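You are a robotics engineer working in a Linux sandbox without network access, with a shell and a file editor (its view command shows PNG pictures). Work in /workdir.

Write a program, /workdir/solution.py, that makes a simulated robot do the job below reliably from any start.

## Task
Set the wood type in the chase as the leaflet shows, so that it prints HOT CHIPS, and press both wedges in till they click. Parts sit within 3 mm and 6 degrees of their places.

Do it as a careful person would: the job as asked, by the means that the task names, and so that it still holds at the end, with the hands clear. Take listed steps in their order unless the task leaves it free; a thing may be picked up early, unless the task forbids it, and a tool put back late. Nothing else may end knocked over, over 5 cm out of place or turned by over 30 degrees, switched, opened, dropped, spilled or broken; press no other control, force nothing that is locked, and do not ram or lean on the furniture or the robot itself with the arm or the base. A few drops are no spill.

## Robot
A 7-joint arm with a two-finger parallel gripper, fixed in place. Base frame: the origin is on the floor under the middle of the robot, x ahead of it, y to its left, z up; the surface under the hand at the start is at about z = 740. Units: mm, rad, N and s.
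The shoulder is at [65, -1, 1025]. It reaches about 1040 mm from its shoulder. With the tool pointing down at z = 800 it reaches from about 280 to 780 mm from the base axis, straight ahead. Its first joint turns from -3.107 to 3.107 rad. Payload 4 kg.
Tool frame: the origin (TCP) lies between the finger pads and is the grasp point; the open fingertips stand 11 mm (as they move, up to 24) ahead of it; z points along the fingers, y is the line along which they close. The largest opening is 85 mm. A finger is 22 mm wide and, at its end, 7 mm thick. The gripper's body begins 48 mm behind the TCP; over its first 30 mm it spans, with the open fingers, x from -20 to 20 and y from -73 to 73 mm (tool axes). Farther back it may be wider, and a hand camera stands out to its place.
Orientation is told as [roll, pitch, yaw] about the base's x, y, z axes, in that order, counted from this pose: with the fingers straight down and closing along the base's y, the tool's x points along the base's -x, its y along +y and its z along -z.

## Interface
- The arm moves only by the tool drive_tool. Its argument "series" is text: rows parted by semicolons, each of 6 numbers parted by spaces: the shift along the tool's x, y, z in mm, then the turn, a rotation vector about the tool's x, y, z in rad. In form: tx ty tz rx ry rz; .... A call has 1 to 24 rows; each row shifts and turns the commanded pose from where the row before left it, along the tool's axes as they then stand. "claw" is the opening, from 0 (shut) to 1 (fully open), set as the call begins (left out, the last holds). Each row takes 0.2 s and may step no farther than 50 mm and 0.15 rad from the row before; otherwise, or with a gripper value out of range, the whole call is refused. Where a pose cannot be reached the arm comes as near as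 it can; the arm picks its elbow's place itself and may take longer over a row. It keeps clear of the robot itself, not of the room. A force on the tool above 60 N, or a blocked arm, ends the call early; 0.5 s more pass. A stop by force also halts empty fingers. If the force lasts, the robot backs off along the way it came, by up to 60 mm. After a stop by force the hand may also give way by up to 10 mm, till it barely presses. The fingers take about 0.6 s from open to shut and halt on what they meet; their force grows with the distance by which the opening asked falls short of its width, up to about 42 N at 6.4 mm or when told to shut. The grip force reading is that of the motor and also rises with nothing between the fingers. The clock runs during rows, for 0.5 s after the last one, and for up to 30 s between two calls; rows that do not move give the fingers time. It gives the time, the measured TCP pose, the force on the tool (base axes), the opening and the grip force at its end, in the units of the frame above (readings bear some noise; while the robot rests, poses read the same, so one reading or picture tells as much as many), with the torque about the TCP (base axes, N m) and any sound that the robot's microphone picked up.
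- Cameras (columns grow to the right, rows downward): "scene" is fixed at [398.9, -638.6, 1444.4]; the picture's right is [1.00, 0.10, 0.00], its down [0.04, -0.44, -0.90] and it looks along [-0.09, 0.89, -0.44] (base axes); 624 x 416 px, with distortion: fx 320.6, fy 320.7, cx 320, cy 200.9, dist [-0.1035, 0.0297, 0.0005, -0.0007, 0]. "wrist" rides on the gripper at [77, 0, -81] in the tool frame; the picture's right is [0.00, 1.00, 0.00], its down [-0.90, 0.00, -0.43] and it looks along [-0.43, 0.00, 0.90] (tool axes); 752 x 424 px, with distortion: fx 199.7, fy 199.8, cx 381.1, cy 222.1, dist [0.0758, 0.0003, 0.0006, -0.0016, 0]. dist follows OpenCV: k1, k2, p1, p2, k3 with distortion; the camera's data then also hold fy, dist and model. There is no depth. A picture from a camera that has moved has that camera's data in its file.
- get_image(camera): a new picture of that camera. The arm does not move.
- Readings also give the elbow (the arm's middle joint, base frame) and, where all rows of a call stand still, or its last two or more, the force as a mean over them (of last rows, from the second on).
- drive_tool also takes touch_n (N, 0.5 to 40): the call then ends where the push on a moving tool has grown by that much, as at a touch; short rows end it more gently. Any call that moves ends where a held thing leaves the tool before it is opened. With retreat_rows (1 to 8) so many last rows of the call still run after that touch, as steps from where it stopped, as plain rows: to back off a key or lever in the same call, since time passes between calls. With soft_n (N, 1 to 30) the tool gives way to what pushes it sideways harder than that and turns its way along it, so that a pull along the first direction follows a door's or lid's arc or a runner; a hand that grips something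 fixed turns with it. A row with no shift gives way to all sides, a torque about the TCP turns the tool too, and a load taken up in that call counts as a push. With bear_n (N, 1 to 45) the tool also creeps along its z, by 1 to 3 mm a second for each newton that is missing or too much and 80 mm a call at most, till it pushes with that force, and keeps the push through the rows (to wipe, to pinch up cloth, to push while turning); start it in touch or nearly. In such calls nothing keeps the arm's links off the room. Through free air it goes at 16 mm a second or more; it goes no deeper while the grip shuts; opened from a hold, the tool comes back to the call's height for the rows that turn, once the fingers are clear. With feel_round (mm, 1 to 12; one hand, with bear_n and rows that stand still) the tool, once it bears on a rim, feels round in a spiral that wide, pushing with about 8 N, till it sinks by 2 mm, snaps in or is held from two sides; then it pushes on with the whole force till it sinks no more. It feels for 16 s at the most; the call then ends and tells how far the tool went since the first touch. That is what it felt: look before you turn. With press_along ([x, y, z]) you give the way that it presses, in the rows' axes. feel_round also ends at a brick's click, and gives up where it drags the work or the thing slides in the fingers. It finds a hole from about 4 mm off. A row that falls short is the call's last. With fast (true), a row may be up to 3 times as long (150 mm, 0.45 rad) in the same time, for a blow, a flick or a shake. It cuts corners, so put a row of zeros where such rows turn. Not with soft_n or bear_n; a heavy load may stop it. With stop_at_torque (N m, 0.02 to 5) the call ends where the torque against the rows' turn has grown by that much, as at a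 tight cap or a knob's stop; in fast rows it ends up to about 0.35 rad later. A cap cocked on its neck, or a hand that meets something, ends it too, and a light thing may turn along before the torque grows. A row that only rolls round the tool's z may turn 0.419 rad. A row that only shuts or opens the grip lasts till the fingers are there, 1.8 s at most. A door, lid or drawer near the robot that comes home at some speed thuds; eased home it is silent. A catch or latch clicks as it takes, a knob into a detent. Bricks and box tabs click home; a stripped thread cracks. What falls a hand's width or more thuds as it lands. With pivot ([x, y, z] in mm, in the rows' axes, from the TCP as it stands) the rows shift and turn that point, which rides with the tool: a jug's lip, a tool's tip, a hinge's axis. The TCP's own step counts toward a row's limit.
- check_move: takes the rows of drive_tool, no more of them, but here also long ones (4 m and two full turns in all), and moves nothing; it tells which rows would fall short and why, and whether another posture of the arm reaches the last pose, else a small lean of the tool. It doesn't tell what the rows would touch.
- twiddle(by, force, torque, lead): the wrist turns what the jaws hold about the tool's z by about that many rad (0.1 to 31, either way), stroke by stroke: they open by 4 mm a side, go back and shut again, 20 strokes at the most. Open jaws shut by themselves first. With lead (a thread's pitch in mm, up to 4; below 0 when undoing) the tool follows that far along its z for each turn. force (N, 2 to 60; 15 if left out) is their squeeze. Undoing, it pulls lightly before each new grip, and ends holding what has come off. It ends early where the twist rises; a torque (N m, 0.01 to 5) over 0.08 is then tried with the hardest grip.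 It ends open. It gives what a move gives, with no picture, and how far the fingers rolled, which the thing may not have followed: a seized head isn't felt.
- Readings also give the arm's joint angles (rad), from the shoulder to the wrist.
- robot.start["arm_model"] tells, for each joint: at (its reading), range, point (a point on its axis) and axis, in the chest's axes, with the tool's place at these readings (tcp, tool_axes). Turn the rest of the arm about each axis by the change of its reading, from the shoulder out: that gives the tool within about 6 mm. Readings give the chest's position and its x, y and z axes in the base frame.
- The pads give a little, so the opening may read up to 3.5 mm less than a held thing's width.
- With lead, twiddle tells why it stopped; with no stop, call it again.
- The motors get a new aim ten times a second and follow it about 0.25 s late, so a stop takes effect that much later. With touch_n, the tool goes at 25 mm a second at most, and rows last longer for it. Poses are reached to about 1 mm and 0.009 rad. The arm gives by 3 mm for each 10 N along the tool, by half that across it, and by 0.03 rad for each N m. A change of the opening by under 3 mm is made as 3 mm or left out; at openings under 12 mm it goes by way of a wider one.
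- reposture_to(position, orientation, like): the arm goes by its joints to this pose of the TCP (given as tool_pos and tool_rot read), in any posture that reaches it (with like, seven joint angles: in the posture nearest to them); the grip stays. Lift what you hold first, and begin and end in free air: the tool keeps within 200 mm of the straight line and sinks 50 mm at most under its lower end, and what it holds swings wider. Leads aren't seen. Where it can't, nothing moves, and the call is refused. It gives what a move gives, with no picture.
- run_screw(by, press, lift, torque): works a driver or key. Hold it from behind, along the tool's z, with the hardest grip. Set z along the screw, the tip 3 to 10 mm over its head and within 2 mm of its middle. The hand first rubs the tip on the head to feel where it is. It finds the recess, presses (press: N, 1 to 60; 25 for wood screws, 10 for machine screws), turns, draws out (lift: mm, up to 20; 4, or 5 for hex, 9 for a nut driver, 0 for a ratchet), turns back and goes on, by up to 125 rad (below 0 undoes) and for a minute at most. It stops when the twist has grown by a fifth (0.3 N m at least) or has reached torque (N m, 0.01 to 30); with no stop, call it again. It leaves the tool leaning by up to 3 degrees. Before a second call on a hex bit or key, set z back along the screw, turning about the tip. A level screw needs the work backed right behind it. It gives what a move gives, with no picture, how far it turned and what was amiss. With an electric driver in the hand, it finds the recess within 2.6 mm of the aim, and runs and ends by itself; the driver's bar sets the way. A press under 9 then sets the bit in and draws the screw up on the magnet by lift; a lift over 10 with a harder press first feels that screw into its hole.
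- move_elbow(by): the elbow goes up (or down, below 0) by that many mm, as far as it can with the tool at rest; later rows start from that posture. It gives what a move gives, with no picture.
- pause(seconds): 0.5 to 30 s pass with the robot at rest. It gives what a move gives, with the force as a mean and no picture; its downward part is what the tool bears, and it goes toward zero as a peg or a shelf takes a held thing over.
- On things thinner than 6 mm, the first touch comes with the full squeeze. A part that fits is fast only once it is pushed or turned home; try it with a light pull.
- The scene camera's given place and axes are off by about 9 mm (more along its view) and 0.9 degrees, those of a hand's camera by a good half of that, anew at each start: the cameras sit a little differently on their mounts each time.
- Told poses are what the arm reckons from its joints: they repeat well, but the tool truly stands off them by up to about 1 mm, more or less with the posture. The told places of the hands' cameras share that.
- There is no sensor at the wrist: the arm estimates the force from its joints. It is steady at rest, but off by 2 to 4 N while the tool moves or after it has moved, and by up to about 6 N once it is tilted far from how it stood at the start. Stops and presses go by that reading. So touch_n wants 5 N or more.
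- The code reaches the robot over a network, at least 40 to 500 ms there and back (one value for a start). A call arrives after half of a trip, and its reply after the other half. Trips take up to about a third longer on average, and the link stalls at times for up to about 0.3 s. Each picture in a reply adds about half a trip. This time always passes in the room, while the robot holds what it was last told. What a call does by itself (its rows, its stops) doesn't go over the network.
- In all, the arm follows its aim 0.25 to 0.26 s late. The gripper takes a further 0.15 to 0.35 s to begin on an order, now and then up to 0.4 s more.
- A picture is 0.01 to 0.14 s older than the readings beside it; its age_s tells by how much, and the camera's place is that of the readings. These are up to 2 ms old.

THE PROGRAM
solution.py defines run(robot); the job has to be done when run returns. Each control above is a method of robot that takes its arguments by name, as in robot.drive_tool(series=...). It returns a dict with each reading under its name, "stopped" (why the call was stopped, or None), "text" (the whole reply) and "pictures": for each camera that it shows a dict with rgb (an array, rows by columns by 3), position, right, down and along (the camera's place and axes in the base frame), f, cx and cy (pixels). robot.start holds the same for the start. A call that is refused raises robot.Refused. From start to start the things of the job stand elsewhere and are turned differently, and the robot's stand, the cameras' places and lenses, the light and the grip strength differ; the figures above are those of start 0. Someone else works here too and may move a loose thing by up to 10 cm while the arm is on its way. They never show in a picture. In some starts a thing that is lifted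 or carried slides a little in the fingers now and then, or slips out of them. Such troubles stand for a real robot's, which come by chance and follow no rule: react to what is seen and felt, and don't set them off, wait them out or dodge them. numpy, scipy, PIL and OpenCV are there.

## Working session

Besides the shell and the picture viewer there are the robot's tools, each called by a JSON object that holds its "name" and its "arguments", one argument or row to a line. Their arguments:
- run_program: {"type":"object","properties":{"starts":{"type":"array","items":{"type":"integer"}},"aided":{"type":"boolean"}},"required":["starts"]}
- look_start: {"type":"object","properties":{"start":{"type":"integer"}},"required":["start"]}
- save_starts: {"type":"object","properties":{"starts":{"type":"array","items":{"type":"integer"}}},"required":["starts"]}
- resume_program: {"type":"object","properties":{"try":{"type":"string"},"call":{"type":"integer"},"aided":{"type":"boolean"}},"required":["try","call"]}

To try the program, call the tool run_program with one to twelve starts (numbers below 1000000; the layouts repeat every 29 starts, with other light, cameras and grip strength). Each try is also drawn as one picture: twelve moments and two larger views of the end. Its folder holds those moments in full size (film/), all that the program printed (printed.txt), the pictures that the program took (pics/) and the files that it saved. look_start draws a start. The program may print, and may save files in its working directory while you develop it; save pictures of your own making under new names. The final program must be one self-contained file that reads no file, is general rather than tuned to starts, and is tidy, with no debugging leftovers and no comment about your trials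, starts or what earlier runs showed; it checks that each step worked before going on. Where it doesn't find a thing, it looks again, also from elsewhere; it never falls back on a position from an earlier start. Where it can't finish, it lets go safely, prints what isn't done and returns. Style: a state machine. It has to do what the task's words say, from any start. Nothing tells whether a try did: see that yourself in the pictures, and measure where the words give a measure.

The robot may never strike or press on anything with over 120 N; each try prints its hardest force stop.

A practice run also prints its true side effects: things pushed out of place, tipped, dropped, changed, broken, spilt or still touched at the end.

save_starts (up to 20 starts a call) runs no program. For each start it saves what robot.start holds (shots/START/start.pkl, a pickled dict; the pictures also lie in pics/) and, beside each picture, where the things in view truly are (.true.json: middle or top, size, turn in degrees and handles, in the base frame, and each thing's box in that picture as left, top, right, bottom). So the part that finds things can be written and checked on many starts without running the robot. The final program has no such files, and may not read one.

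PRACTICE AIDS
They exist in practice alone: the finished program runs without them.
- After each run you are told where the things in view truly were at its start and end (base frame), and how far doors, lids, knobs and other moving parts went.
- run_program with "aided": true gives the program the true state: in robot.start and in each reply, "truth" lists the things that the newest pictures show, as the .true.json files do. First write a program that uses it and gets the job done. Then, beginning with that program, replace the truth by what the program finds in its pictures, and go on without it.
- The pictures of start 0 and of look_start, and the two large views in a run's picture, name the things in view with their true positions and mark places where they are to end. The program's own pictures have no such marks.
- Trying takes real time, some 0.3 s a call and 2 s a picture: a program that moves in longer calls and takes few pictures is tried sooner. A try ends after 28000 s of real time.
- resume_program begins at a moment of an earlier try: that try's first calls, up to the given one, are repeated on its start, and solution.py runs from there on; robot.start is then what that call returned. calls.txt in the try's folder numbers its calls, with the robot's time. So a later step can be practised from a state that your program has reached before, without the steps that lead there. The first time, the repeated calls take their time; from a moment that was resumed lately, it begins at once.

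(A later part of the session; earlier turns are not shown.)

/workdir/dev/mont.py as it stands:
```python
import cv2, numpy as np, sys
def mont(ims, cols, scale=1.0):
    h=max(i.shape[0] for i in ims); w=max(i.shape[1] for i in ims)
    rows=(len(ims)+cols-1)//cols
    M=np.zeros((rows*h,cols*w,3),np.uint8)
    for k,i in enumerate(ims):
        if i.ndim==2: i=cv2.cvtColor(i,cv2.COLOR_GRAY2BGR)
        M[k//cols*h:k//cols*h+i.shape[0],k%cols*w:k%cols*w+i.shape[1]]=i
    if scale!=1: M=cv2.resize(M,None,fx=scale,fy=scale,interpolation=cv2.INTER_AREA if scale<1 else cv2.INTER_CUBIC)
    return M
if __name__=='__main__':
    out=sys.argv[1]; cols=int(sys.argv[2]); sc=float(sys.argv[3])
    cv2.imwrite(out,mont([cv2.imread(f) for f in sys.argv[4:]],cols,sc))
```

```bash
cd /workdir/dev; cat src/40_chase.py src/45_leaflet.py src/50_shapes.py src/70_plan.py
```

```text
def spot_chase(view, table):
    """The best match of the dark frame in a picture: its score and pose."""
    pitch, half = 3.0, 126.0
    below = Frame([*view.camera.pos[:2], table + RIM])
    grid = plane_grid(below, 540, 540, pitch)
    seen = (view.sample(view.clear.astype(np.float32), grid) > 0.99).astype(np.float32)
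    image = np.log(view.sample(view.grey, grid) + 0.05) * seen
    best = (-1.0, None)
    for yaw in np.radians(np.arange(0, 360, 4)):
        x, y, _ = np.moveaxis(Frame.flat([0, 0, 0], yaw).into(plane_grid(Frame([0, 0, 0]), half, half, pitch)), -1, 0)
        channel = (abs(x) < INNER_HALF_LENGTH - 3) & np.any([(y > a + 1) & (y < b - 1) for a, b in (NARROW, WIDE)], 0)
        dark = ((abs(x) < OUTER_HALF[0]) & (abs(y) < OUTER_HALF[1]) & ~channel).astype(np.float32)
        window = ((abs(x) < OUTER_HALF[0] + 10) & (abs(y) < OUTER_HALF[1] + 10)).astype(np.float32)
        count, total, squares, dark_count, dark_total = (
            cv2.matchTemplate(a, b, cv2.TM_CCORR)
            for a, b in ((seen, window), (image, window), (image ** 2, window), (seen, dark), (image, dark)))
        enough = count > 0.7 * window.sum()
        count = np.maximum(count, 1)
        spread = np.maximum(squares - total ** 2 / count, 0.02 * count) * np.maximum(dark_count - dark_count ** 2 / count, 1)
        score = enough * (dark_count * total / count - dark_total) / np.sqrt(spread)
        row, column = np.unravel_index(score.argmax(), score.shape)
        if score[row, column] > best[0]:
            middle = grid[row + window.shape[0] // 2, column + window.shape[1] // 2]
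            best = (score[row, column], Frame.flat([*middle[:2], table], yaw))
    return best


def chase_edges(eye):
    """Points, tangents and normals of the chase's dark-to-bright edges seen from eye (chase frame)."""
    inner, (outer_x, outer_y) = INNER_HALF_LENGTH, OUTER_HALF
    sides = [((-outer_x, s * outer_y), (outer_x, s * outer_y), (0, s)) for s in (-1, 1)]
    sides += [((s * outer_x, -outer_y), (s * outer_x, outer_y), (s, 0)) for s in (-1, 1)]
    for low, high in (NARROW, WIDE):
        sides += [((-inner, low), (inner, low), (0, 1)), ((-inner, high), (inner, high), (0, -1)),
                  ((-inner, low), (-inner, high), (1, 0)), ((inner, low), (inner, high), (-1, 0))]
    rows = []
    for start, end, normal in np.array(sides, float):
        height = FLOOR if (eye[:2] - start) @ normal > 0 else RIM
        for share in np.linspace(0.12, 0.88, 20 if normal[1] else 8):
            rows.append([[*(start + (end - start) * share), height], [normal[1], -normal[0], 0], [*normal, 0]])
    return np.moveaxis(np.array(rows), 1, 0)


def fit_chase(views, chase, mount_error, reaches):
    """Fits the chase's pose and the error of the camera's mount to the edges in the views.

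    Gives both, and for each view the share of the edge points that agree."""
    def unpack(values):
        return Frame.flat(chase.pos + values[:3], chase.yaw + values[3] / 100), values[4:]

    def misses(values):
        frame, error = unpack(values)
        return [((view.project(frame.out(points), view.told.nudged(error)) - pixels) * across).sum(1)
                for view, points, pixels, across, _ in found]

    def residuals(values):
        return np.concatenate(misses(values) + [values[4:7] / 60, values[7:] / 6, values[2:3] / 10])

    values = np.r_[np.zeros(4), mount_error]
    for reach in reaches:
        frame, error = unpack(values)
        found = []
        for view in views:
            view.camera = view.told.nudged(error)
            view.clear = view.unhidden()
            points, tangents, normals = chase_edges(frame.into(view.camera.pos))
            pixels, across, rise = view.find_edges(view.grey, frame.out(points), tangents @ frame.rot.T,
                                                   normals @ frame.rot.T, reach)
            good = rise > 0.05
            found.append((view, points[good], pixels[good], across[good], len(points)))
        values = least_squares(residuals, values, loss="cauchy", f_scale=reach / 5).x
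    frame, error = unpack(values)
    for view in views:
        view.camera = view.told.nudged(error)
    return frame, error, [(abs(miss) < 1).sum() / entry[4] for miss, entry in zip(misses(values), found)]


# The leaflet leans back on its stand. Its frame: origin in the middle of its foot, x along it, y behind it.
SHEET = Frame([0, 0, 0], turn("x", np.radians(60)))
SHEET_HALF_WIDTH, SHEET_LENGTH = 210.0, 304.0
SHEET_POINTS = SHEET.out([[x, y, 0] for x in np.linspace(-SHEET_HALF_WIDTH, SHEET_HALF_WIDTH, 15)
                          for y in np.linspace(10, SHEET_LENGTH, 15)])
SHEET_DARK = (((49, 19), (151, 19), (151, 82), (49, 82)), ((-154, 40), (-58, 22), (-48, 75), (-143, 90)))
SHEET_BLANK = (((-202, 12), (-172, 12), (-160, 96), (-202, 96)), ((-40, 12), (32, 12), (32, 92), (-30, 92)),
               ((169, 12), (205, 12), (205, 96), (169, 96)), ((105, 104), (205, 104), (205, 180), (105, 180)),
               ((-150, 8), (170, 8), (170, 11), (-150, 11)), ((-110, 95), (0, 88), (0, 96), (-110, 99)))


def spot_leaflet(views, chase):
    """The pose of the leaflet behind the chase, from its two dark drawings on white, and the match's score."""
    shares = np.stack(np.meshgrid(np.linspace(0, 1, 6), np.linspace(0, 1, 4)), -1).reshape(-1, 2, 1)
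    u, v = shares[:, 0], shares[:, 1]
    spots = np.vstack([(a * (1 - u) + b * u) * (1 - v) + (d * (1 - u) + c * u) * v
                       for a, b, c, d in np.array(SHEET_DARK + SHEET_BLANK, float)])
    spots = SHEET.out(np.c_[spots, np.zeros(len(spots))])
    blank = (np.arange(len(spots)) >= len(SHEET_DARK) * len(shares)).astype(np.float32)
    images = [np.dstack([cv2.GaussianBlur(view.rgb[..., 2], (0, 0), 1.5), view.clear.astype(np.float32)]) for view in views]
    best, score = np.array([0.0, 190.0, 0.0]), -1.0
    for span, step in (((200, 110, 0.42), (10, 10, 0.06)), ((12, 12, 0.08), (2, 2, 0.01))):
        xs, ys, yaws = (middle + np.arange(-half, half + pitch / 2, pitch) for middle, half, pitch in zip(best, span, step))
        shifts = np.array([[x, y, 0] for x in xs for y in ys])
        score = -1.0
        for yaw in yaws:
            points = chase.out(shifts[:, None] + spots @ turn("z", yaw).T)
            total = np.zeros(len(shifts))
            for view, image in zip(views, images):
                value, seen = np.moveaxis(view.sample(image, points), -1, 0)
                seen = seen > 0.99
                count = np.maximum(seen.sum(1, keepdims=True), 1)
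                a, b = ((row - (row * seen).sum(1, keepdims=True) / count) * seen for row in (value, blank))
                total += (a * b).sum(1) / np.sqrt(((a * a).sum(1) + 0.2) * ((b * b).sum(1) + 2)) * count[:, 0]
            total /= len(views) * len(spots)
            if total.max() > score:
                score, best = total.max(), np.array([*shifts[total.argmax(), :2], yaw])
    return chase * Frame.flat([*best[:2], 0], best[2]), score


def bar(left, right, low, high):
    return np.array([[left, low], [right, low], [right, high], [left, high]], float)


def arc(x, y, half_x, half_y, start, end):
    angles = np.radians(np.linspace(start, end, 14))
    return np.c_[x + half_x * np.cos(angles), y + half_y * np.sin(angles)]


def stroke(width, *pieces):
    """The outline of a pen stroke along the pieces."""
    line = np.vstack(pieces)
    along = np.gradient(line, np.r_[0, np.linalg.norm(np.diff(line, axis=0), axis=1).cumsum()], axis=0, edge_order=2)
    aside = along[:, ::-1] * [-1, 1] * width / 2 / np.linalg.norm(along, axis=1, keepdims=True)
    return np.vstack([line + aside, (line - aside)[::-1]])


def triangle(x, sign):
    return np.array([[x - 10.5, -4.0], [x + 10.5, -4.0], [x + 10.5, -2.6], [x + 1, 14.2], [x - 1, 14.2],
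                     [x - 10.5, -2.6]]) * [1, sign]


class Kind:
    """The shape of a part. Its frame lies in the middle of its foot, x along the line, y across, z up."""

    def __init__(self, name, width, depth, ink, glyph=(), symmetric=False):
        self.name, self.width, self.depth, self.ink = name, width, depth, ink
        self.glyph, self.symmetric = glyph, symmetric
        self.is_wedge = ink == "orange"
        self.usual_rests = ("side", "upright") if self.is_wedge else ("upright",)
        self.height = WEDGE_HEIGHT if self.is_wedge else TYPE_HEIGHT
        levels = [(0, 0, 0), (BODY_HEIGHT, 0, 0)]
        if self.is_wedge:
            levels = [(0, *TAPER_INSET), (TAPER_HEIGHT, 0, 0), (WEDGE_HEIGHT, 0, 0)]
        rings = [np.c_[bar(dx - width / 2, width / 2 - dx, dy - depth / 2, depth / 2 - dy), np.full(4, z)]
                 for z, dx, dy in levels]
        self.corners = np.vstack(rings)
        sides = [[low[i], low[(i + 1) % 4], high[(i + 1) % 4], high[i]]
                 for low, high in zip(rings, rings[1:]) for i in range(4)]
        self.faces = np.array([rings[-1], rings[0][::-1]] + sides)
        self.normals = np.cross(self.faces[:, 1] - self.faces[:, 0], self.faces[:, 2] - self.faces[:, 0])
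        self.box = np.array([[x, y, z] for x, y in bar(-width / 2, width / 2, -depth / 2, depth / 2)
                             for z in (0, self.height)])
        self.middle = UP * self.height / 2
        self.core = self.middle + np.vstack([share * (self.box - self.middle) for share in (0, 0.35, 0.7)])


TYPE_HEIGHT, BODY_HEIGHT = 22.8, 20.6
WEDGE_HEIGHT, TAPER_HEIGHT, TAPER_INSET = 34.0, 8.0, (3.6, 1.5)
PICTURE = Kind("picture block", 70, 30, "red", [triangle(-21, 1), triangle(0, -1), triangle(21, 1)])
SMALL_T = Kind("small T", 24, 30, "red", [bar(-10, 10, 7.6, 12.5), bar(-2.7, 2.7, -12.5, 8)])
SMALL_O = Kind("small O", 26, 30, "red", [stroke(5.2, arc(0, 1.5, 8.4, 8.4, 0, 180), arc(0, -1.5, 8.4, 8.4, 180, 360),
                                                 [[8.4, 3]])], True)
SMALL_H = Kind("small H", 28, 30, "red", [bar(-12, -6.6, -12.5, 12.5), bar(6.6, 12, -12.5, 12.5), bar(-7, 7, -2.3, 2.3)], True)
LARGE_S = Kind("large S", 29, 46, "black", [stroke(6.9, arc(0, 8.4, 8.3, 8.4, 160, -84), arc(0, -8.4, 8.3, 8.4, 96, 340))], True)
LARGE_P = Kind("large P", 31, 46, "black", [bar(5.5, 13.5, -20.5, 20.5),
                                            stroke(7.2, [[7, 16.9]], arc(0, 7.1, 9.8, 9.8, 90, 270), [[7, -2.7]])])
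LARGE_I = Kind("large I", 18, 46, "black", [bar(-4.8, 4.8, -20.5, 20.5)], True)
LARGE_H = Kind("large H", 36, 46, "black", [bar(-16, -8, -20.5, 20.5), bar(8, 16, -20.5, 20.5), bar(-9, 9, -3.4, 3.4)], True)
LARGE_C = Kind("large C", 33, 46, "black", [stroke(7.5, arc(0, 6, 10.8, 10.8, 172, 0), arc(0, -6, 10.8, 10.8, 0, -172))])
SHORT_WEDGE = Kind("short wedge", 16, 30, "orange", symmetric=True)
LONG_WEDGE = Kind("long wedge", 16, 46, "orange", symmetric=True)

# The leaflet's steps: each line from left to right as it lies in the chase, mirrored, its wedge last.
LINES = ((NARROW, (PICTURE, SMALL_T, SMALL_O, SMALL_H, SHORT_WEDGE)),
         (WIDE, (LARGE_S, LARGE_P, LARGE_I, LARGE_H, LARGE_C, LONG_WEDGE)))
KINDS = [kind for _, line in LINES for kind in line]

# How a part can rest, as the turn that takes it there from upright.
RESTS = {"upright": np.eye(3), "side": turn("y", PI / 2), "other side": turn("y", -PI / 2),
         "end": turn("x", PI / 2), "other end": turn("x", -PI / 2), "head": turn("y", PI)}


def resting(kind, rest, spot, yaw):
    """The pose of a part that rests with its middle over a spot."""
    rot = turn("z", yaw) @ RESTS[rest]
    return Frame(spot - rot @ kind.middle * [1, 1, 0] - UP * (kind.box @ rot[2]).min(), rot)


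class Part:
    """A part as it was seen."""

    def __init__(self, kind, pose, score):
        self.kind, self.pose, self.score, self.weight = kind, pose, score, score
        self.middle, self.corners = pose.out(kind.middle), pose.out(kind.box)
        self.rest = max(RESTS, key=lambda rest: RESTS[rest][2] @ pose.rot[2])

    def lies_flat(self, height):
        """Whether it rests on a face at this height."""
        return np.abs(self.pose.rot[2]).max() > 0.99 and abs(self.corners[:, 2].min() - height) < 4

    def is_usual(self, table):
        return self.lies_flat(table) and self.rest.replace("other ", "") in self.kind.usual_rests

    def levelled(self):
        """The least turn that brings it flat on a face."""
        up = self.pose.rot @ RESTS[self.rest][2]
        axis = np.cross(up, UP)
        return Rotation.from_rotvec(axis / np.sinc(np.arccos(min(up[2], 1)) / PI)).as_matrix()


def box_points(xs, ys, zs, spacing):
    """Points on the faces of a box."""
    axes = [np.linspace(low, high, int((high - low) / spacing) + 2) for low, high in (xs, ys, zs)]
    grid = np.stack(np.meshgrid(*axes, indexing="ij"), -1)
    skin = np.ones(grid.shape[:3], bool)
    skin[1:-1, 1:-1, 1:-1] = False
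    return grid[skin]


HAND_BODY = np.vstack([box_points(*box, 14) for box in (
    ((-20, 20), (-62, 62), (-95, -45)), ((-38, 38), (-38, 38), (-340, -95)), ((-55, -35), (-20, 20), (-122, -82)),
    ((62, 102), (-20, 20), (-118, -76)), ((35, 82), (-46, 46), (-168, -132)))])


@cache
def finger_points(opening, closed):
    """Points around the room that the fingers sweep from the opening to closed (tool frame)."""
    inner, tip = opening / 2, tip_reach(closed)
    finger = np.vstack([box_points((-11, 11), (closed / 2, inner + 7), (tip - 38, tip), 3.5),
                        box_points((-8, 8), (inner, inner + 14), (tip - 38, tip - 12), 6),
                        box_points((-19, 19), (inner, inner + 31), (-60, tip - 42), 10)])
    return np.vstack([finger, finger * [1, -1, 1]])


class Obstacle:
    """A box between two corners of a frame, of which the hand keeps clear by a margin."""

    def __init__(self, frame, low, high, margin=0.0):
        self.frame = frame * Frame(np.add(low, high) / 2)
        self.half, self.margin = np.subtract(high, low) / 2, margin

    def gaps(self, points):
        beyond = np.abs(self.frame.into(points)) - self.half
        return np.linalg.norm(np.maximum(beyond, 0), axis=1) + np.minimum(beyond.max(1), 0) - self.margin


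def chase_obstacles(chase):
    (outer_x, outer_y), inner = OUTER_HALF, INNER_HALF_LENGTH
    walls = [((-outer_x, low), (outer_x, high)) for low, high in ((-outer_y, WIDE[0]), (WIDE[1], NARROW[0]), (NARROW[1], outer_y))]
    walls += [((-outer_x, -outer_y), (-inner, outer_y)), ((inner, -outer_y), (outer_x, outer_y))]
    return [Obstacle(chase, [-PLATE_HALF[0], -PLATE_HALF[1], -20], [*PLATE_HALF, FLOOR], 0.5),
            *(Obstacle(chase, [*low, 0], [*high, RIM]) for low, high in walls)]


def place_of(kind):
    """The channel of a part, and its pose in the chase's frame."""
    channel, line = next(entry for entry in LINES if kind in entry[1])
    widths = [member.width for member in line]
    gap = (2 * INNER_HALF_LENGTH - sum(widths)) / len(line)
    index = line.index(kind)
    x = -INNER_HALF_LENGTH + sum(widths[:index]) + gap * (index + 1) + kind.width / 2
    return channel, Frame([x, np.mean(channel), FLOOR])


class Grasp:
    """A tool pose at which the fingers close on a part along a line, and what the part is taken for.

    The fingertips go down its sides by a depth, and the hand leans about the line by a pitch."""

    SLACK, HOVER = 9.0, 42.0
    CHASE_DEPTH = TYPE_HEIGHT - (RIM - FLOOR) - 1.3

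    def __init__(self, part, purpose, across, pitch, depth):
        self.part, self.purpose, self.pitch, self.depth = part, purpose, pitch, depth
        self.yaw = np.arctan2(across[1], across[0]) - PI / 2
        axes = turn("z", self.yaw) @ turn("x", np.arcsin(across[2]))
        ahead, _, up = axes.T
        self.width = np.ptp(part.corners @ across)
        self.opening = min(self.width + self.SLACK, FULL_OPENING)
        to_top = ((part.kind.box.max(0) - part.kind.middle) / (np.abs(up @ part.pose.rot) + 1e-6)).min()
        to_bottom = ((part.middle - part.corners) @ up).max() - 3 - 11 * abs(np.sin(pitch))
        tips = part.middle - up * min(depth - to_top, to_bottom) - ahead * 5 * np.sin(pitch)
        self.tool = Frame(tips, axes @ turn("y", pitch) @ TOOL_DOWN) * Frame(-UP * tip_reach(self.width))
        self.held = self.tool.inverse() * part.pose
        self.above = self.tool.shifted(UP * self.HOVER)


class Planner:
    """Chooses grasps and places on the table that leave the hand room."""

    ENOUGH, AMPLE = 1.5, 8.0

    def __init__(self, arm, chase, leaflet, loose, placed, failed):
        self.arm, self.chase, self.table, self.loose, self.failed = arm, chase, chase.pos[2], loose, failed
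        self.fixed = chase_obstacles(chase)
        self.fixed.append(Obstacle(leaflet * SHEET, [-SHEET_HALF_WIDTH, 0, -150], [SHEET_HALF_WIDTH, SHEET_LENGTH, 0], 6))
        self.movable = {part.kind: Obstacle(part.pose, part.kind.box.min(0), part.kind.box.max(0))
                        for part in [*loose.values(), *placed.values()]}

    def gaps(self, points, kind):
        others = [obstacle for other, obstacle in self.movable.items() if other is not kind]
        return np.min([obstacle.gaps(points) for obstacle in self.fixed + others], 0)

    def room(self, tool, grasp):
        """How far the opened hand keeps from other things, and its body from the table."""
        fingers, body = tool.out(finger_points(round(grasp.opening), round(grasp.width))), tool.out(HAND_BODY)
        if fingers[:, 2].min() < self.table + 1:
            return -np.inf
        return min(self.gaps(np.vstack([fingers, body]), grasp.part.kind).min(), body[:, 2].min() - self.table - 6, self.AMPLE)

    def onward_grasps(self, part):
        """The grasps that take a part from the table into the chase, or tip it a quarter turn towards upright."""
        if not part.lies_flat(self.table):
            return []
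        _, across, top = (part.levelled() @ part.pose.rot).T
        if part.rest == "upright":
            return [Grasp(part, "insert", sign * across, 0.0, 14 if part.kind.is_wedge else Grasp.CHASE_DEPTH) for sign in (1, -1)]
        lines = [across, -across] if part.rest == "head" else [np.cross(UP, top)]
        return [Grasp(part, "tip", line, pitch, 18) for line in lines for pitch in (0.95, 0.85)]

    def shifting_grasps(self, part):
        return [Grasp(part, "shift", across, pitch, depth)
                for across in np.vstack([part.pose.rot.T, -part.pose.rot.T]) if abs(across[2]) < 0.6
                for pitch in (0, 0.15, -0.15, 0.3, -0.3, 0.45, 0.6, 0.75, 0.9)
                for depth in ((18,) if part.lies_flat(self.table) else (18, 13, 9, 6))]

    def best(self, grasps, least):
        """The grasp in reach that is rated best, among those with the least room that is asked."""
        rated = []
        for grasp in grasps:
            if self.arm.reaches(grasp.tool) and self.arm.reaches(grasp.above):
                room = min(self.room(grasp.tool, grasp), self.room(grasp.above, grasp))
                room -= 4 * sum(np.linalg.norm(tool.pos - grasp.tool.pos) < 3 and tool.angle_to(grasp.tool) < 0.5
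                                for tool in self.failed)
                turning = abs(wrap(grasp.yaw - tool_angles(self.arm.aim)[2]))
                leaning = np.arccos(-grasp.tool.rot[2, 2].clip(-1, 1)) * (grasp.purpose == "shift")
                if room >= least:
                    rated.append((room + 0.9 * grasp.depth - 4 * leaning - 0.4 * turning, grasp))
        return max(rated, key=lambda entry: entry[0])[1] if rated else None

    def own_grasp(self, part, least):
        return self.best(self.onward_grasps(part), least) or self.best(self.shifting_grasps(part), least)

    def grasp_for(self, kind):
        """The next grasp that brings a part on: of the part itself, or of a neighbour that is in the way."""
        part = self.loose[kind]
        near = [other for other in self.loose.values() if other is not part and np.linalg.norm(other.middle - part.middle) < 130]
        for least in (self.ENOUGH, -1, -5):
            grasp = self.own_grasp(part, least)
            for other in near:
                obstacle = self.movable.pop(other.kind)
                if not grasp and self.own_grasp(part, least + 1):
                    grasp = self.best(self.shifting_grasps(other), least)
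                self.movable[other.kind] = obstacle
            if grasp:
                return grasp
        raise Trouble(f"the {kind.name} can't be reached")

    def free_place(self, grasp):
        """The tool pose that sets the held part on the table where it can be taken for its next step."""
        kind = grasp.part.kind
        axis = grasp.held.rot[:, np.abs(grasp.held.rot[1]).argmin()]
        pitches = (np.arctan2(axis[0], -axis[2]) + 0.75) % (PI / 2) - 0.75 + np.array([0, PI / 2])
        pitch = pitches[np.abs(pitches - grasp.pitch + PI / 2 * (grasp.purpose == "tip")).argmin()]
        spots = np.array([[x, y, 0] for x in range(-300, 301, 30) for y in range(-165, 36, 25)], float)
        free = self.gaps(self.chase.out(spots + 10 * UP), kind)
        liking = np.minimum(free, 75) - 0.08 * np.linalg.norm(spots - [0, -125, 0], axis=1)
        best = (-np.inf, None)
        for spot in self.chase.out(spots[np.argsort(-liking)[:120]]):
            if any(np.linalg.norm((tool.pos - spot)[:2]) < 50 for tool in self.failed):
                continue
            for swing in (0.5, -0.5, 0.75, -0.75, 0.25, -0.25, 1.0, 0.625, -0.625, 0.375, -0.375):
                tool = tool_frame([0, 0, 0], self.arm.bearing(spot) + swing * PI, pitch)
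                part = Part(kind, tool * grasp.held, 1.0)
                shift = spot - part.middle * [1, 1, 0] - UP * part.corners[:, 2].min()
                tool, part = tool.shifted(shift), Part(kind, part.pose.shifted(shift), 1.0)
                if not (self.arm.reaches(tool) and self.arm.reaches(tool.shifted(UP * 70))):
                    continue
                room = min(self.room(tool, grasp), self.gaps(part.corners, kind).min() - 12)
                if room > best[0]:
                    onward = [self.room(step.tool, step) for step in self.onward_grasps(part)
                              if self.arm.reaches(step.tool, 0.08) and self.arm.reaches(step.above, 0.08)]
                    best = max(best, (min(room, max(onward + [0.0])), tool), key=lambda entry: entry[0])
                if best[0] >= self.AMPLE - 1:
                    return best[1]
        if best[0] < 0:
            raise Trouble(f"there is no room to set the {kind.name} down")
        return best[1]
```

```bash
cd /workdir/dev; cat src/60_recog.py; ls ../runs; cat common.py
```

```text
def ramp(value, zero, one):
    return np.clip((value - zero) / (one - zero), 0, 1)


def colour_maps(view):
    """Adds to a view its colours relative to the grey table, and how wooden, red and orange they are."""
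    rgb = view.rgb[::4, ::4][view.clear[::4, ::4] > 0]
    rgb = rgb[(rgb.min(1) > 0.2) & (rgb.max(1) < 0.98)]
    white = np.ones(3)
    if len(rgb) > 100:
        tint = np.log(rgb / rgb[:, 1:2])
        usual = np.zeros(3)
        for limit in (0.3, 0.15, 0.07, 0.04):
            near = np.abs(tint - usual).max(1) < limit
            usual = np.median(tint[near], 0) if near.sum() > 50 else usual
        white = np.exp(usual)
    red, green, blue = np.moveaxis(cv2.GaussianBlur(view.rgb, (0, 0), 0.6) / white.astype(np.float32), -1, 0)
    level = np.maximum(red, green) + 0.08
    view.colour = np.dstack([red - green, green - blue, 0.35 * green])
    vivid = ramp((red - blue) / level, 0.12, 0.28)
    hue = (green - blue) / np.maximum(red - blue, 0.02)
    view.stuff = np.dstack([ramp(hue, 0.40, 0.48) * ramp(hue, 0.90, 0.76), ramp(hue, 0.26, 0.16) * ramp(hue, -0.35, -0.2),
                            ramp(hue, 0.16, 0.26) * ramp(hue, 0.48, 0.40)]) * vivid[..., None]


class Patch:
    """A square piece of a view around a point, free of distortion, to compare drawn parts with."""

    FINE = 3
    GLYPH, GLYPH_SIDE = 11, 12

    def __init__(self, view, centre, half, pitch):
        self.eye = view.camera.pos
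        ahead = centre - self.eye
        self.distance = np.linalg.norm(ahead)
        ahead /= self.distance
        right = np.cross(view.camera.rot[:, 1], ahead)
        right /= np.linalg.norm(right)
        self.frame = Frame(centre, np.c_[right, np.cross(ahead, right), ahead])
        self.pitch, self.radius = pitch, int(np.ceil(half / pitch))
        self.grid = plane_grid(self.frame, self.radius * pitch, self.radius * pitch, pitch)
        self.seen = view.sample(view.clear.astype(np.float32), self.grid) > 0.99
        self.colour = view.sample(view.colour, self.grid)
        self.stuff = view.sample(view.stuff, self.grid) * self.seen[..., None]
        self.blur = 0.9 * self.distance / view.focal[0] / pitch

    def paint(self, kind, pose, fine):
        """Which face of the part each pixel shows (0: none), at fine times the resolution."""
        size = (2 * self.radius + 1) * fine
        labels = np.zeros((size, size), np.uint8)
        relative = self.frame.inverse() * pose

        def fill(points, label):
            local = relative.out(points)
            pixels = local[:, :2] * self.distance / (self.distance + local[:, 2:]) / self.pitch * fine + (size - 1) / 2
            cv2.fillPoly(labels, [(pixels * 16).round().astype(np.int32)], label, shift=4)

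        def fill_glyph():
            for z in np.linspace(BODY_HEIGHT, TYPE_HEIGHT, fine + 1):
                for outline in kind.glyph:
                    fill(np.c_[outline, np.full(len(outline), z)], self.GLYPH if z == TYPE_HEIGHT else self.GLYPH_SIDE)

        facing = ((pose.into(self.eye) - kind.faces[:, 0]) * kind.normals).sum(1) > 0
        if not facing[0]:
            fill_glyph()
        for index in np.flatnonzero(facing):
            fill(kind.faces[index], int(index) + 1)
        if facing[0]:
            fill_glyph()
        return labels

    def expected(self, kind, labels):
        """The stuff that the labels stand for."""
        table = np.zeros((13, 3), np.float32)
        table[1:11, 2 if kind.is_wedge else 0] = 1
        table[11:, 1] = kind.ink == "red"
        return table[labels]

    def window(self, labels, margin, top_only):
        """The part's pixels, or those of its top, grown by a margin (mm, shrunk if negative)."""
        inside = np.isin(labels, (1, self.GLYPH, self.GLYPH_SIDE)) if top_only else labels > 0
        return (cv2.dilate if margin > 0 else cv2.erode)(inside.astype(np.uint8), disc(abs(margin) / self.pitch)) > 0

    def agreement(self, kind, pose, margin=2.5, top_only=False):
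        """1 where the part's stuff is seen in its outline, and nothing of the sort in the margin."""
        labels = self.paint(kind, pose, self.FINE)[1::3, 1::3]
        window = self.window(labels, margin, top_only)
        if (window & self.seen).sum() < 0.5 * max(window.sum(), 1):
            return 0.0
        window &= self.seen
        drawn = cv2.GaussianBlur(self.expected(kind, labels), (0, 0), 0.5 * self.blur)[window]
        return 1 - ((drawn - self.stuff[window]) ** 2).sum() / max((drawn ** 2).sum(), 1)

    def face_colours(self, labels, reach):
        """For each face its colour about each pixel, as the picture shows it within reach (mm), in light or shade."""
        size = self.seen.shape
        fields = np.zeros((13, *size, 3), np.float32)
        fields[:] = self.colour[self.seen & (labels[1::3, 1::3] > 0)].mean(0)
        for label in np.unique(labels):
            cover = cv2.resize((labels == label).astype(np.float32), size, interpolation=cv2.INTER_AREA)
            weight = (cv2.GaussianBlur(cover, (0, 0), self.blur) ** 4 * self.seen)[..., None]
            both = np.dstack([self.colour * weight, weight])
            usual = both[..., :3].sum((0, 1)) / (weight.sum() + 1e-9)
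            box = (2 * int(reach / self.pitch) + 1,) * 2
            both = cv2.blur(cv2.blur(both, box), box)
            fields[label] = (both[..., :3] + 0.003 * usual) / (both[..., 3:] + 0.003)
        return fields.reshape(-1, 3)

    def compare(self, kind, pose, probes, smear, reach, margin, top_only):
        """What the picture has more than the drawn part, and how the drawing changes across each pair of probe poses."""
        size = self.seen.shape
        labels = self.paint(kind, pose, self.FINE)
        window = self.window(labels[1::3, 1::3], margin + smear, top_only) & self.seen
        if (window & (labels[1::3, 1::3] > 0)).sum() < 30:
            return np.ones(1), np.zeros((len(probes), 1))
        colours = self.face_colours(labels, reach)
        pixel = np.arange(self.seen.size).reshape(size).repeat(self.FINE, 0).repeat(self.FINE, 1)

        def draw(pose):
            fine = colours.take(self.paint(kind, pose, self.FINE).astype(np.int32) * self.seen.size + pixel, 0)
            image = cv2.resize(fine, size, interpolation=cv2.INTER_AREA)
            return cv2.GaussianBlur(image, (0, 0), np.hypot(self.blur, smear / self.pitch))[window]

        miss = (cv2.GaussianBlur(self.colour, (0, 0), smear / self.pitch) if smear else self.colour)[window] - draw(pose)
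        weight = 1 / np.sqrt(1 + (miss ** 2).sum(1, keepdims=True) / 0.1 ** 2)
        return (miss * weight).ravel(), np.array([((draw(a) - draw(b)) * weight).ravel() for a, b in probes])


ANY_WAY = np.eye(6)
ON_LEVEL = ANY_WAY[[0, 1, 5]]


def moved(kind, pose, by):
    """A pose after a shift (mm) and a turn about the part's middle (twentieths of a rad), in base axes."""
    rot = Rotation.from_rotvec(np.asarray(by[3:]) / 20).as_matrix()
    middle = pose.out(kind.middle)
    return Frame(middle + by[:3] + rot @ (pose.pos - middle), rot @ pose.rot)


def refine(patches, kind, pose, freedoms, margin=2.5, top_only=False):
    """Fits a part's pose to the patches along the freedoms. Gives the pose and the misfit that remains."""
    for smear, reach in ((1.5, 25), (1.5, 12), (0.8, 8), (0.8, 5), (0, 4), (0, 4)):
        probes = [(moved(kind, pose, way / 2), moved(kind, pose, -way / 2)) for way in freedoms]
        miss, slopes = map(np.hstack, zip(*(patch.compare(kind, pose, probes, smear, reach, margin, top_only)
                                            for patch in patches)))
        step = np.linalg.solve(slopes @ slopes.T + 1e-3 * np.eye(len(freedoms)), slopes @ miss)
        pose = moved(kind, pose, np.clip(1.4 * step, -2, 2) @ freedoms)
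    return pose, (miss ** 2).mean()


def disc(radius):
    return cv2.getStructuringElement(cv2.MORPH_ELLIPSE, (2 * max(round(radius), 1) + 1,) * 2)


def on_level(eye, point, height):
    """Where the ray from eye through point meets a height."""
    return eye + (point - eye) * (height - eye[2]) / (point[2] - eye[2])


def blobs(view, table, around, radius):
    """The wooden or orange spots within radius of a place: their middles, sizes and stuff."""
    grid = plane_grid(Frame([*around[:2], table + 14]), radius + 40, radius + 40, 1.0)
    stuff = view.sample(view.stuff * view.clear[..., None], grid)
    mask = cv2.morphologyEx((stuff.sum(2) > 0.5).astype(np.uint8), cv2.MORPH_CLOSE, disc(3))
    count, labels, stats, _ = cv2.connectedComponentsWithStats(mask)
    found = []
    for index in range(1, count):
        left, top, width, height, area = stats[index]
        middle = grid[top + height // 2, left + width // 2]
        if 200 < area < 12000 and np.linalg.norm(middle[:2] - around[:2]) < radius:
            found.append((middle, np.hypot(width, height) / 2, stuff[labels == index].sum(0)))
    return found


def guesses(view, table, middle, size, choices):
    """For each kind and way to rest, the pose in which it best matches the blob."""
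    pitch = 1.25
    patch = Patch(view, middle, size + 50, pitch)
    found = []
    for kind, rest in choices:
        model = Patch(view, middle, np.linalg.norm([kind.width, kind.depth, kind.height]) / 2 + 5, pitch)
        offsets = (np.arange(2 * (patch.radius - model.radius) + 1) - (patch.radius - model.radius)) * pitch
        within = np.hypot(*np.meshgrid(offsets, offsets)) < max(size - 10, 8)
        best = (-np.inf, None)
        for yaw in np.radians(np.arange(0, 180 if kind.symmetric and rest == "upright" else 360, 10)):
            pose = resting(kind, rest, np.array([*middle[:2], table]), yaw)
            labels = model.paint(kind, pose, 1)
            drawn = model.expected(kind, labels)
            window = cv2.dilate((labels > 0).astype(np.uint8), disc(2)).astype(np.float32)
            gain = cv2.matchTemplate(patch.stuff, 2 * drawn - window[..., None], cv2.TM_CCORR)
            score = np.where(within, gain / max(drawn.sum(), 1), -np.inf)
            row, column = np.unravel_index(score.argmax(), score.shape)
            if score[row, column] > best[0]:
                shifted = on_level(patch.eye, patch.frame.out([offsets[column], offsets[row], 0]), middle[2])
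                best = (score[row, column], pose.shifted(shifted - middle))
        found.append(Part(kind, best[1], best[0]))
    return sorted(found, key=lambda part: -part.score)


def close_patch(view, part):
    kind = part.kind
    pitch = max(0.5, 0.6 * np.linalg.norm(part.middle - view.camera.pos) / view.focal[0])
    return Patch(view, part.middle, np.linalg.norm([kind.width, kind.depth, kind.height]) / 2 + 8, pitch)


def lookalikes(kind, pose):
    """A part's pose and, for a wedge, those that differ from it only in where the thin end is."""
    turns = [np.zeros(3)] + [PI * pose.rot[:, 1]] * kind.is_wedge
    if kind is SHORT_WEDGE and abs(pose.rot[2, 0]) > 0.7:
        turns += [PI / 2 * pose.rot[:, 0], -PI / 2 * pose.rot[:, 0]]
    return [moved(kind, pose, np.r_[0, 0, 0, 20 * angles]) for angles in turns]


def fit_part(view, part):
    """Fits a part that rests on the table."""
    kind, patch = part.kind, close_patch(view, part)
    pose = min((refine([patch], kind, start, ON_LEVEL) for start in lookalikes(kind, part.pose)), key=lambda fit: fit[1])[0]
    return Part(kind, pose, patch.agreement(kind, pose))


def recognise(view, table, around, radius, kinds):
    """The parts of these kinds that the view shows on the table, in their usual rests, within radius of a place."""
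    parts = []
    for middle, size, (wood, red, orange) in blobs(view, table, around, radius):
        choices = [(kind, rest) for kind in kinds for rest in kind.usual_rests
                   if (orange > 250 if kind.is_wedge else wood > 100) and (kind.ink != "red" or red > 20)]
        ranked = guesses(view, table, middle, size, choices)
        parts += [fit_part(view, part) for rank, part in enumerate(ranked)
                  if part.score > 0.25 and (rank < 2 or size > 45 or part.score > ranked[0].score - 0.1)]
    return parts


def overlap(one, other):
    return any((np.abs(a.pose.into(b.pose.out(b.kind.core)) - a.kind.middle) < a.kind.box.max(0) - a.kind.middle).all(1).any()
               for a, b in ((one, other), (other, one)))


def sort_out(sightings):
    """The best sightings that go together: one of each kind, and no two in one place."""
    parts = {}
    for part in sorted(sightings, key=lambda part: -part.weight):
        if part.kind not in parts and not any(overlap(part, other) for other in parts.values()):
            parts[part.kind] = part
    return parts


class PoseSearch:
    """Looks in several views for a part that may lie in any pose, also on the chase or on known parts."""

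    PITCH = 1.5

    def __init__(self, views, kind, known, centre, span, table):
        self.kind, self.centre = kind, centre
        radius = np.linalg.norm(kind.box[0] - kind.middle) + 3
        steps = np.arange(-span, span + 1, max(1.5, span / 20))
        self.places = centre + np.stack(np.meshgrid(steps, steps, steps), -1).reshape(-1, len(steps), 3)
        self.places = self.places[(abs(self.places[..., 2] - table - 38) < 33).any(1)]
        self.possible = abs(self.places[..., 2] - table - 38) < 33
        self.layers = []
        for view in views:
            patch, model = (Patch(view, centre, half, self.PITCH) for half in (radius + 1.5 * span, radius))
            without = np.zeros_like(patch.stuff)
            for part in sorted(known, key=lambda part: -np.linalg.norm(part.middle - patch.eye)):
                labels = patch.paint(part.kind, part.pose, 1)
                without[labels > 0] = patch.expected(part.kind, labels)[labels > 0]
            errors = [((patch.stuff - stuff) ** 2).sum(2) * patch.seen
                      for stuff in (without, *patch.expected(kind, np.array([1, Patch.GLYPH])))]
            local = patch.frame.into(self.places)
            pixels = local[..., :2] * patch.distance / (patch.distance + local[..., 2:]) / self.PITCH
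            self.layers.append((model, np.dstack([errors[0] - errors[1], errors[0] - errors[2]]),
                                (pixels + patch.radius - model.radius).astype(np.float32)))

    def place(self, rot):
        """The part so turned, at the place where it explains the most. Its score is that area."""
        pose = Frame(self.centre - rot @ self.kind.middle, rot)
        total = np.zeros(self.possible.shape)
        for model, gains, pixels in self.layers:
            labels = model.paint(self.kind, pose, 1)
            drawn = np.dstack([(labels > 0) & (labels < Patch.GLYPH), labels >= Patch.GLYPH]).astype(np.float32)
            total += cv2.remap(cv2.matchTemplate(gains, drawn, cv2.TM_CCORR), pixels, None, cv2.INTER_LINEAR)
        best = np.unravel_index(np.where(self.possible, total, -np.inf).argmax(), total.shape)
        return Part(self.kind, pose.shifted(self.places[best] - self.centre), total[best] * self.PITCH ** 2 / len(self.layers))

    def climb(self, part):
        """Turns a guess in ever smaller steps while that explains more."""
        for angle in (0.2, 0.2, 0.1, 0.1, 0.05):
            for axis in np.vstack([np.eye(3), -np.eye(3)]):
                part = max(part, self.place(Rotation.from_rotvec(angle * axis).as_matrix() @ part.pose.rot),
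                           key=lambda part: part.score)
        return part


def find_anywhere(views, kind, known, around, table):
    """The part of a kind that lies anyhow near a place. Its score is its mean agreement with the views."""
    centre = np.array([*around[:2], table + 25])
    for span, count in ((90, 4), (12, 20)):
        search = PoseSearch(views, kind, known, centre, span, table)
        ranked = sorted((search.place(turn("z", yaw) @ turn("x", roll) @ first)
                         for first in (np.eye(3), turn("z", PI / 2), turn("y", PI / 2))
                         for roll in np.arange(count) * 2 * PI / count
                         for yaw in np.arange(max(count, 12)) * 2 * PI / max(count, 12)), key=lambda part: -part.score)
        centre = ranked[0].middle
    best = max((search.climb(part) for part in ranked[:8]), key=lambda part: part.score)
    patches = [close_patch(view, best) for view in views]
    pose = min((refine(patches, kind, start, ANY_WAY) for start in lookalikes(kind, best.pose)), key=lambda fit: fit[1])[0]
    part = Part(kind, pose, np.mean([patch.agreement(kind, pose, margin=-1) for patch in patches]))
    part.area = best.score
    return part
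002_start1
004_start6
005_start6
006_start6
007_start11
007_start3
007_start6
008_start14
009_start14
010_start10
010_start12
010_start14
010_start25
import glob,pickle,time,sys,json
from mont import mont
for f in sorted(glob.glob('/workdir/dev/src/*.py')): exec(compile(open(f).read(),f,'exec'))
def load(run):
    d=pickle.load(open(f'/workdir/runs/{run}/data.pkl','rb')); V=[]; T={}
    for s in d['shots']:
        r,p,y=s['rot']; v=View(s['pic'],tool_frame(s['pos'],y,p,r),s['w'],d['err']); v.tag=s['tag']; v.truth={t['name']:t for t in s['truth'] or []}; T.update(v.truth); V.append(v)
    return V,T,Frame.flat(*d['chase'])
def u8(a,g=1): return (np.clip(a,0,1)**g*255).astype(np.uint8)[...,::-1].copy() if a.ndim==3 else (np.clip(a,0,1)*255).astype(np.uint8)
NAMES={'chip picture block':PICTURE,'small letter t block':SMALL_T,'small letter o block':SMALL_O,'small letter h block':SMALL_H,'large letter s block':LARGE_S,'large letter p block':LARGE_P,'large letter i block':LARGE_I,'large letter h block':LARGE_H,'large letter c block':LARGE_C,'short wedge':SHORT_WEDGE,'long wedge':LONG_WEDGE}
def true_part(t):
    k=NAMES[t['name']]; y=np.radians(t['yaw'])
    return Part(k,resting(k,'side' if k.is_wedge else 'upright',np.array([*t['centre'][:2],740.]),y+PI*k.is_wedge),1)
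def overlay(patch,v,kind,pose,sc=3):
    im=cv2.resize(u8(v.sample(v.rgb,patch.grid),.7),None,fx=sc,fy=sc,interpolation=cv2.INTER_CUBIC); L=patch.paint(kind,pose,sc)
    e=(L!=np.roll(L,1,0))|(L!=np.roll(L,1,1)); im[e]=(im[e]*.4+np.array([0,255,0])*.6).astype(np.uint8); return im
BY={k.name:k for k in KINDS}
def looks(run,only=None):
    d=glob.glob(f'/workdir/runs/{run}*')[0]; V=[]; T={}
    L=open(d+'/looks.jsonl').readlines(); F=sorted(glob.glob(d+'/pics/*_wrist.png'),key=lambda f:int(f.split('/')[-1].split('_')[0]))[-len(L):]
    for line,f in zip(L,F):
        s=json.loads(line)
        for t in s['truth'] or []: T[t['name']]=t
        if only and not only(s): continue
        f=f[:-4]; pic=json.load(open(f+'.json')); pic['rgb']=cv2.imread(f+'.png')[...,::-1]
        r,p,y=s['rot']; v=View(pic,tool_frame(s['pos'],y,p,r),s['w'],np.array(s['err'])); v.s=s; v.n=s['n']; v.state=s['state']; v.kind=BY.get(s['kind'])
        v.chase=s['chase'] and Frame.flat(*s['chase']); v.leaflet=s['leaflet'] and Frame.flat(*s['leaflet']); v.held=s['held'] and (BY[s['held'][0]],Frame(*s['held'][1:]))
        v.truth={NAMES.get(t['name'],t['name']):t for t in s['truth'] or []}; V.append(v)
    return V,T
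```

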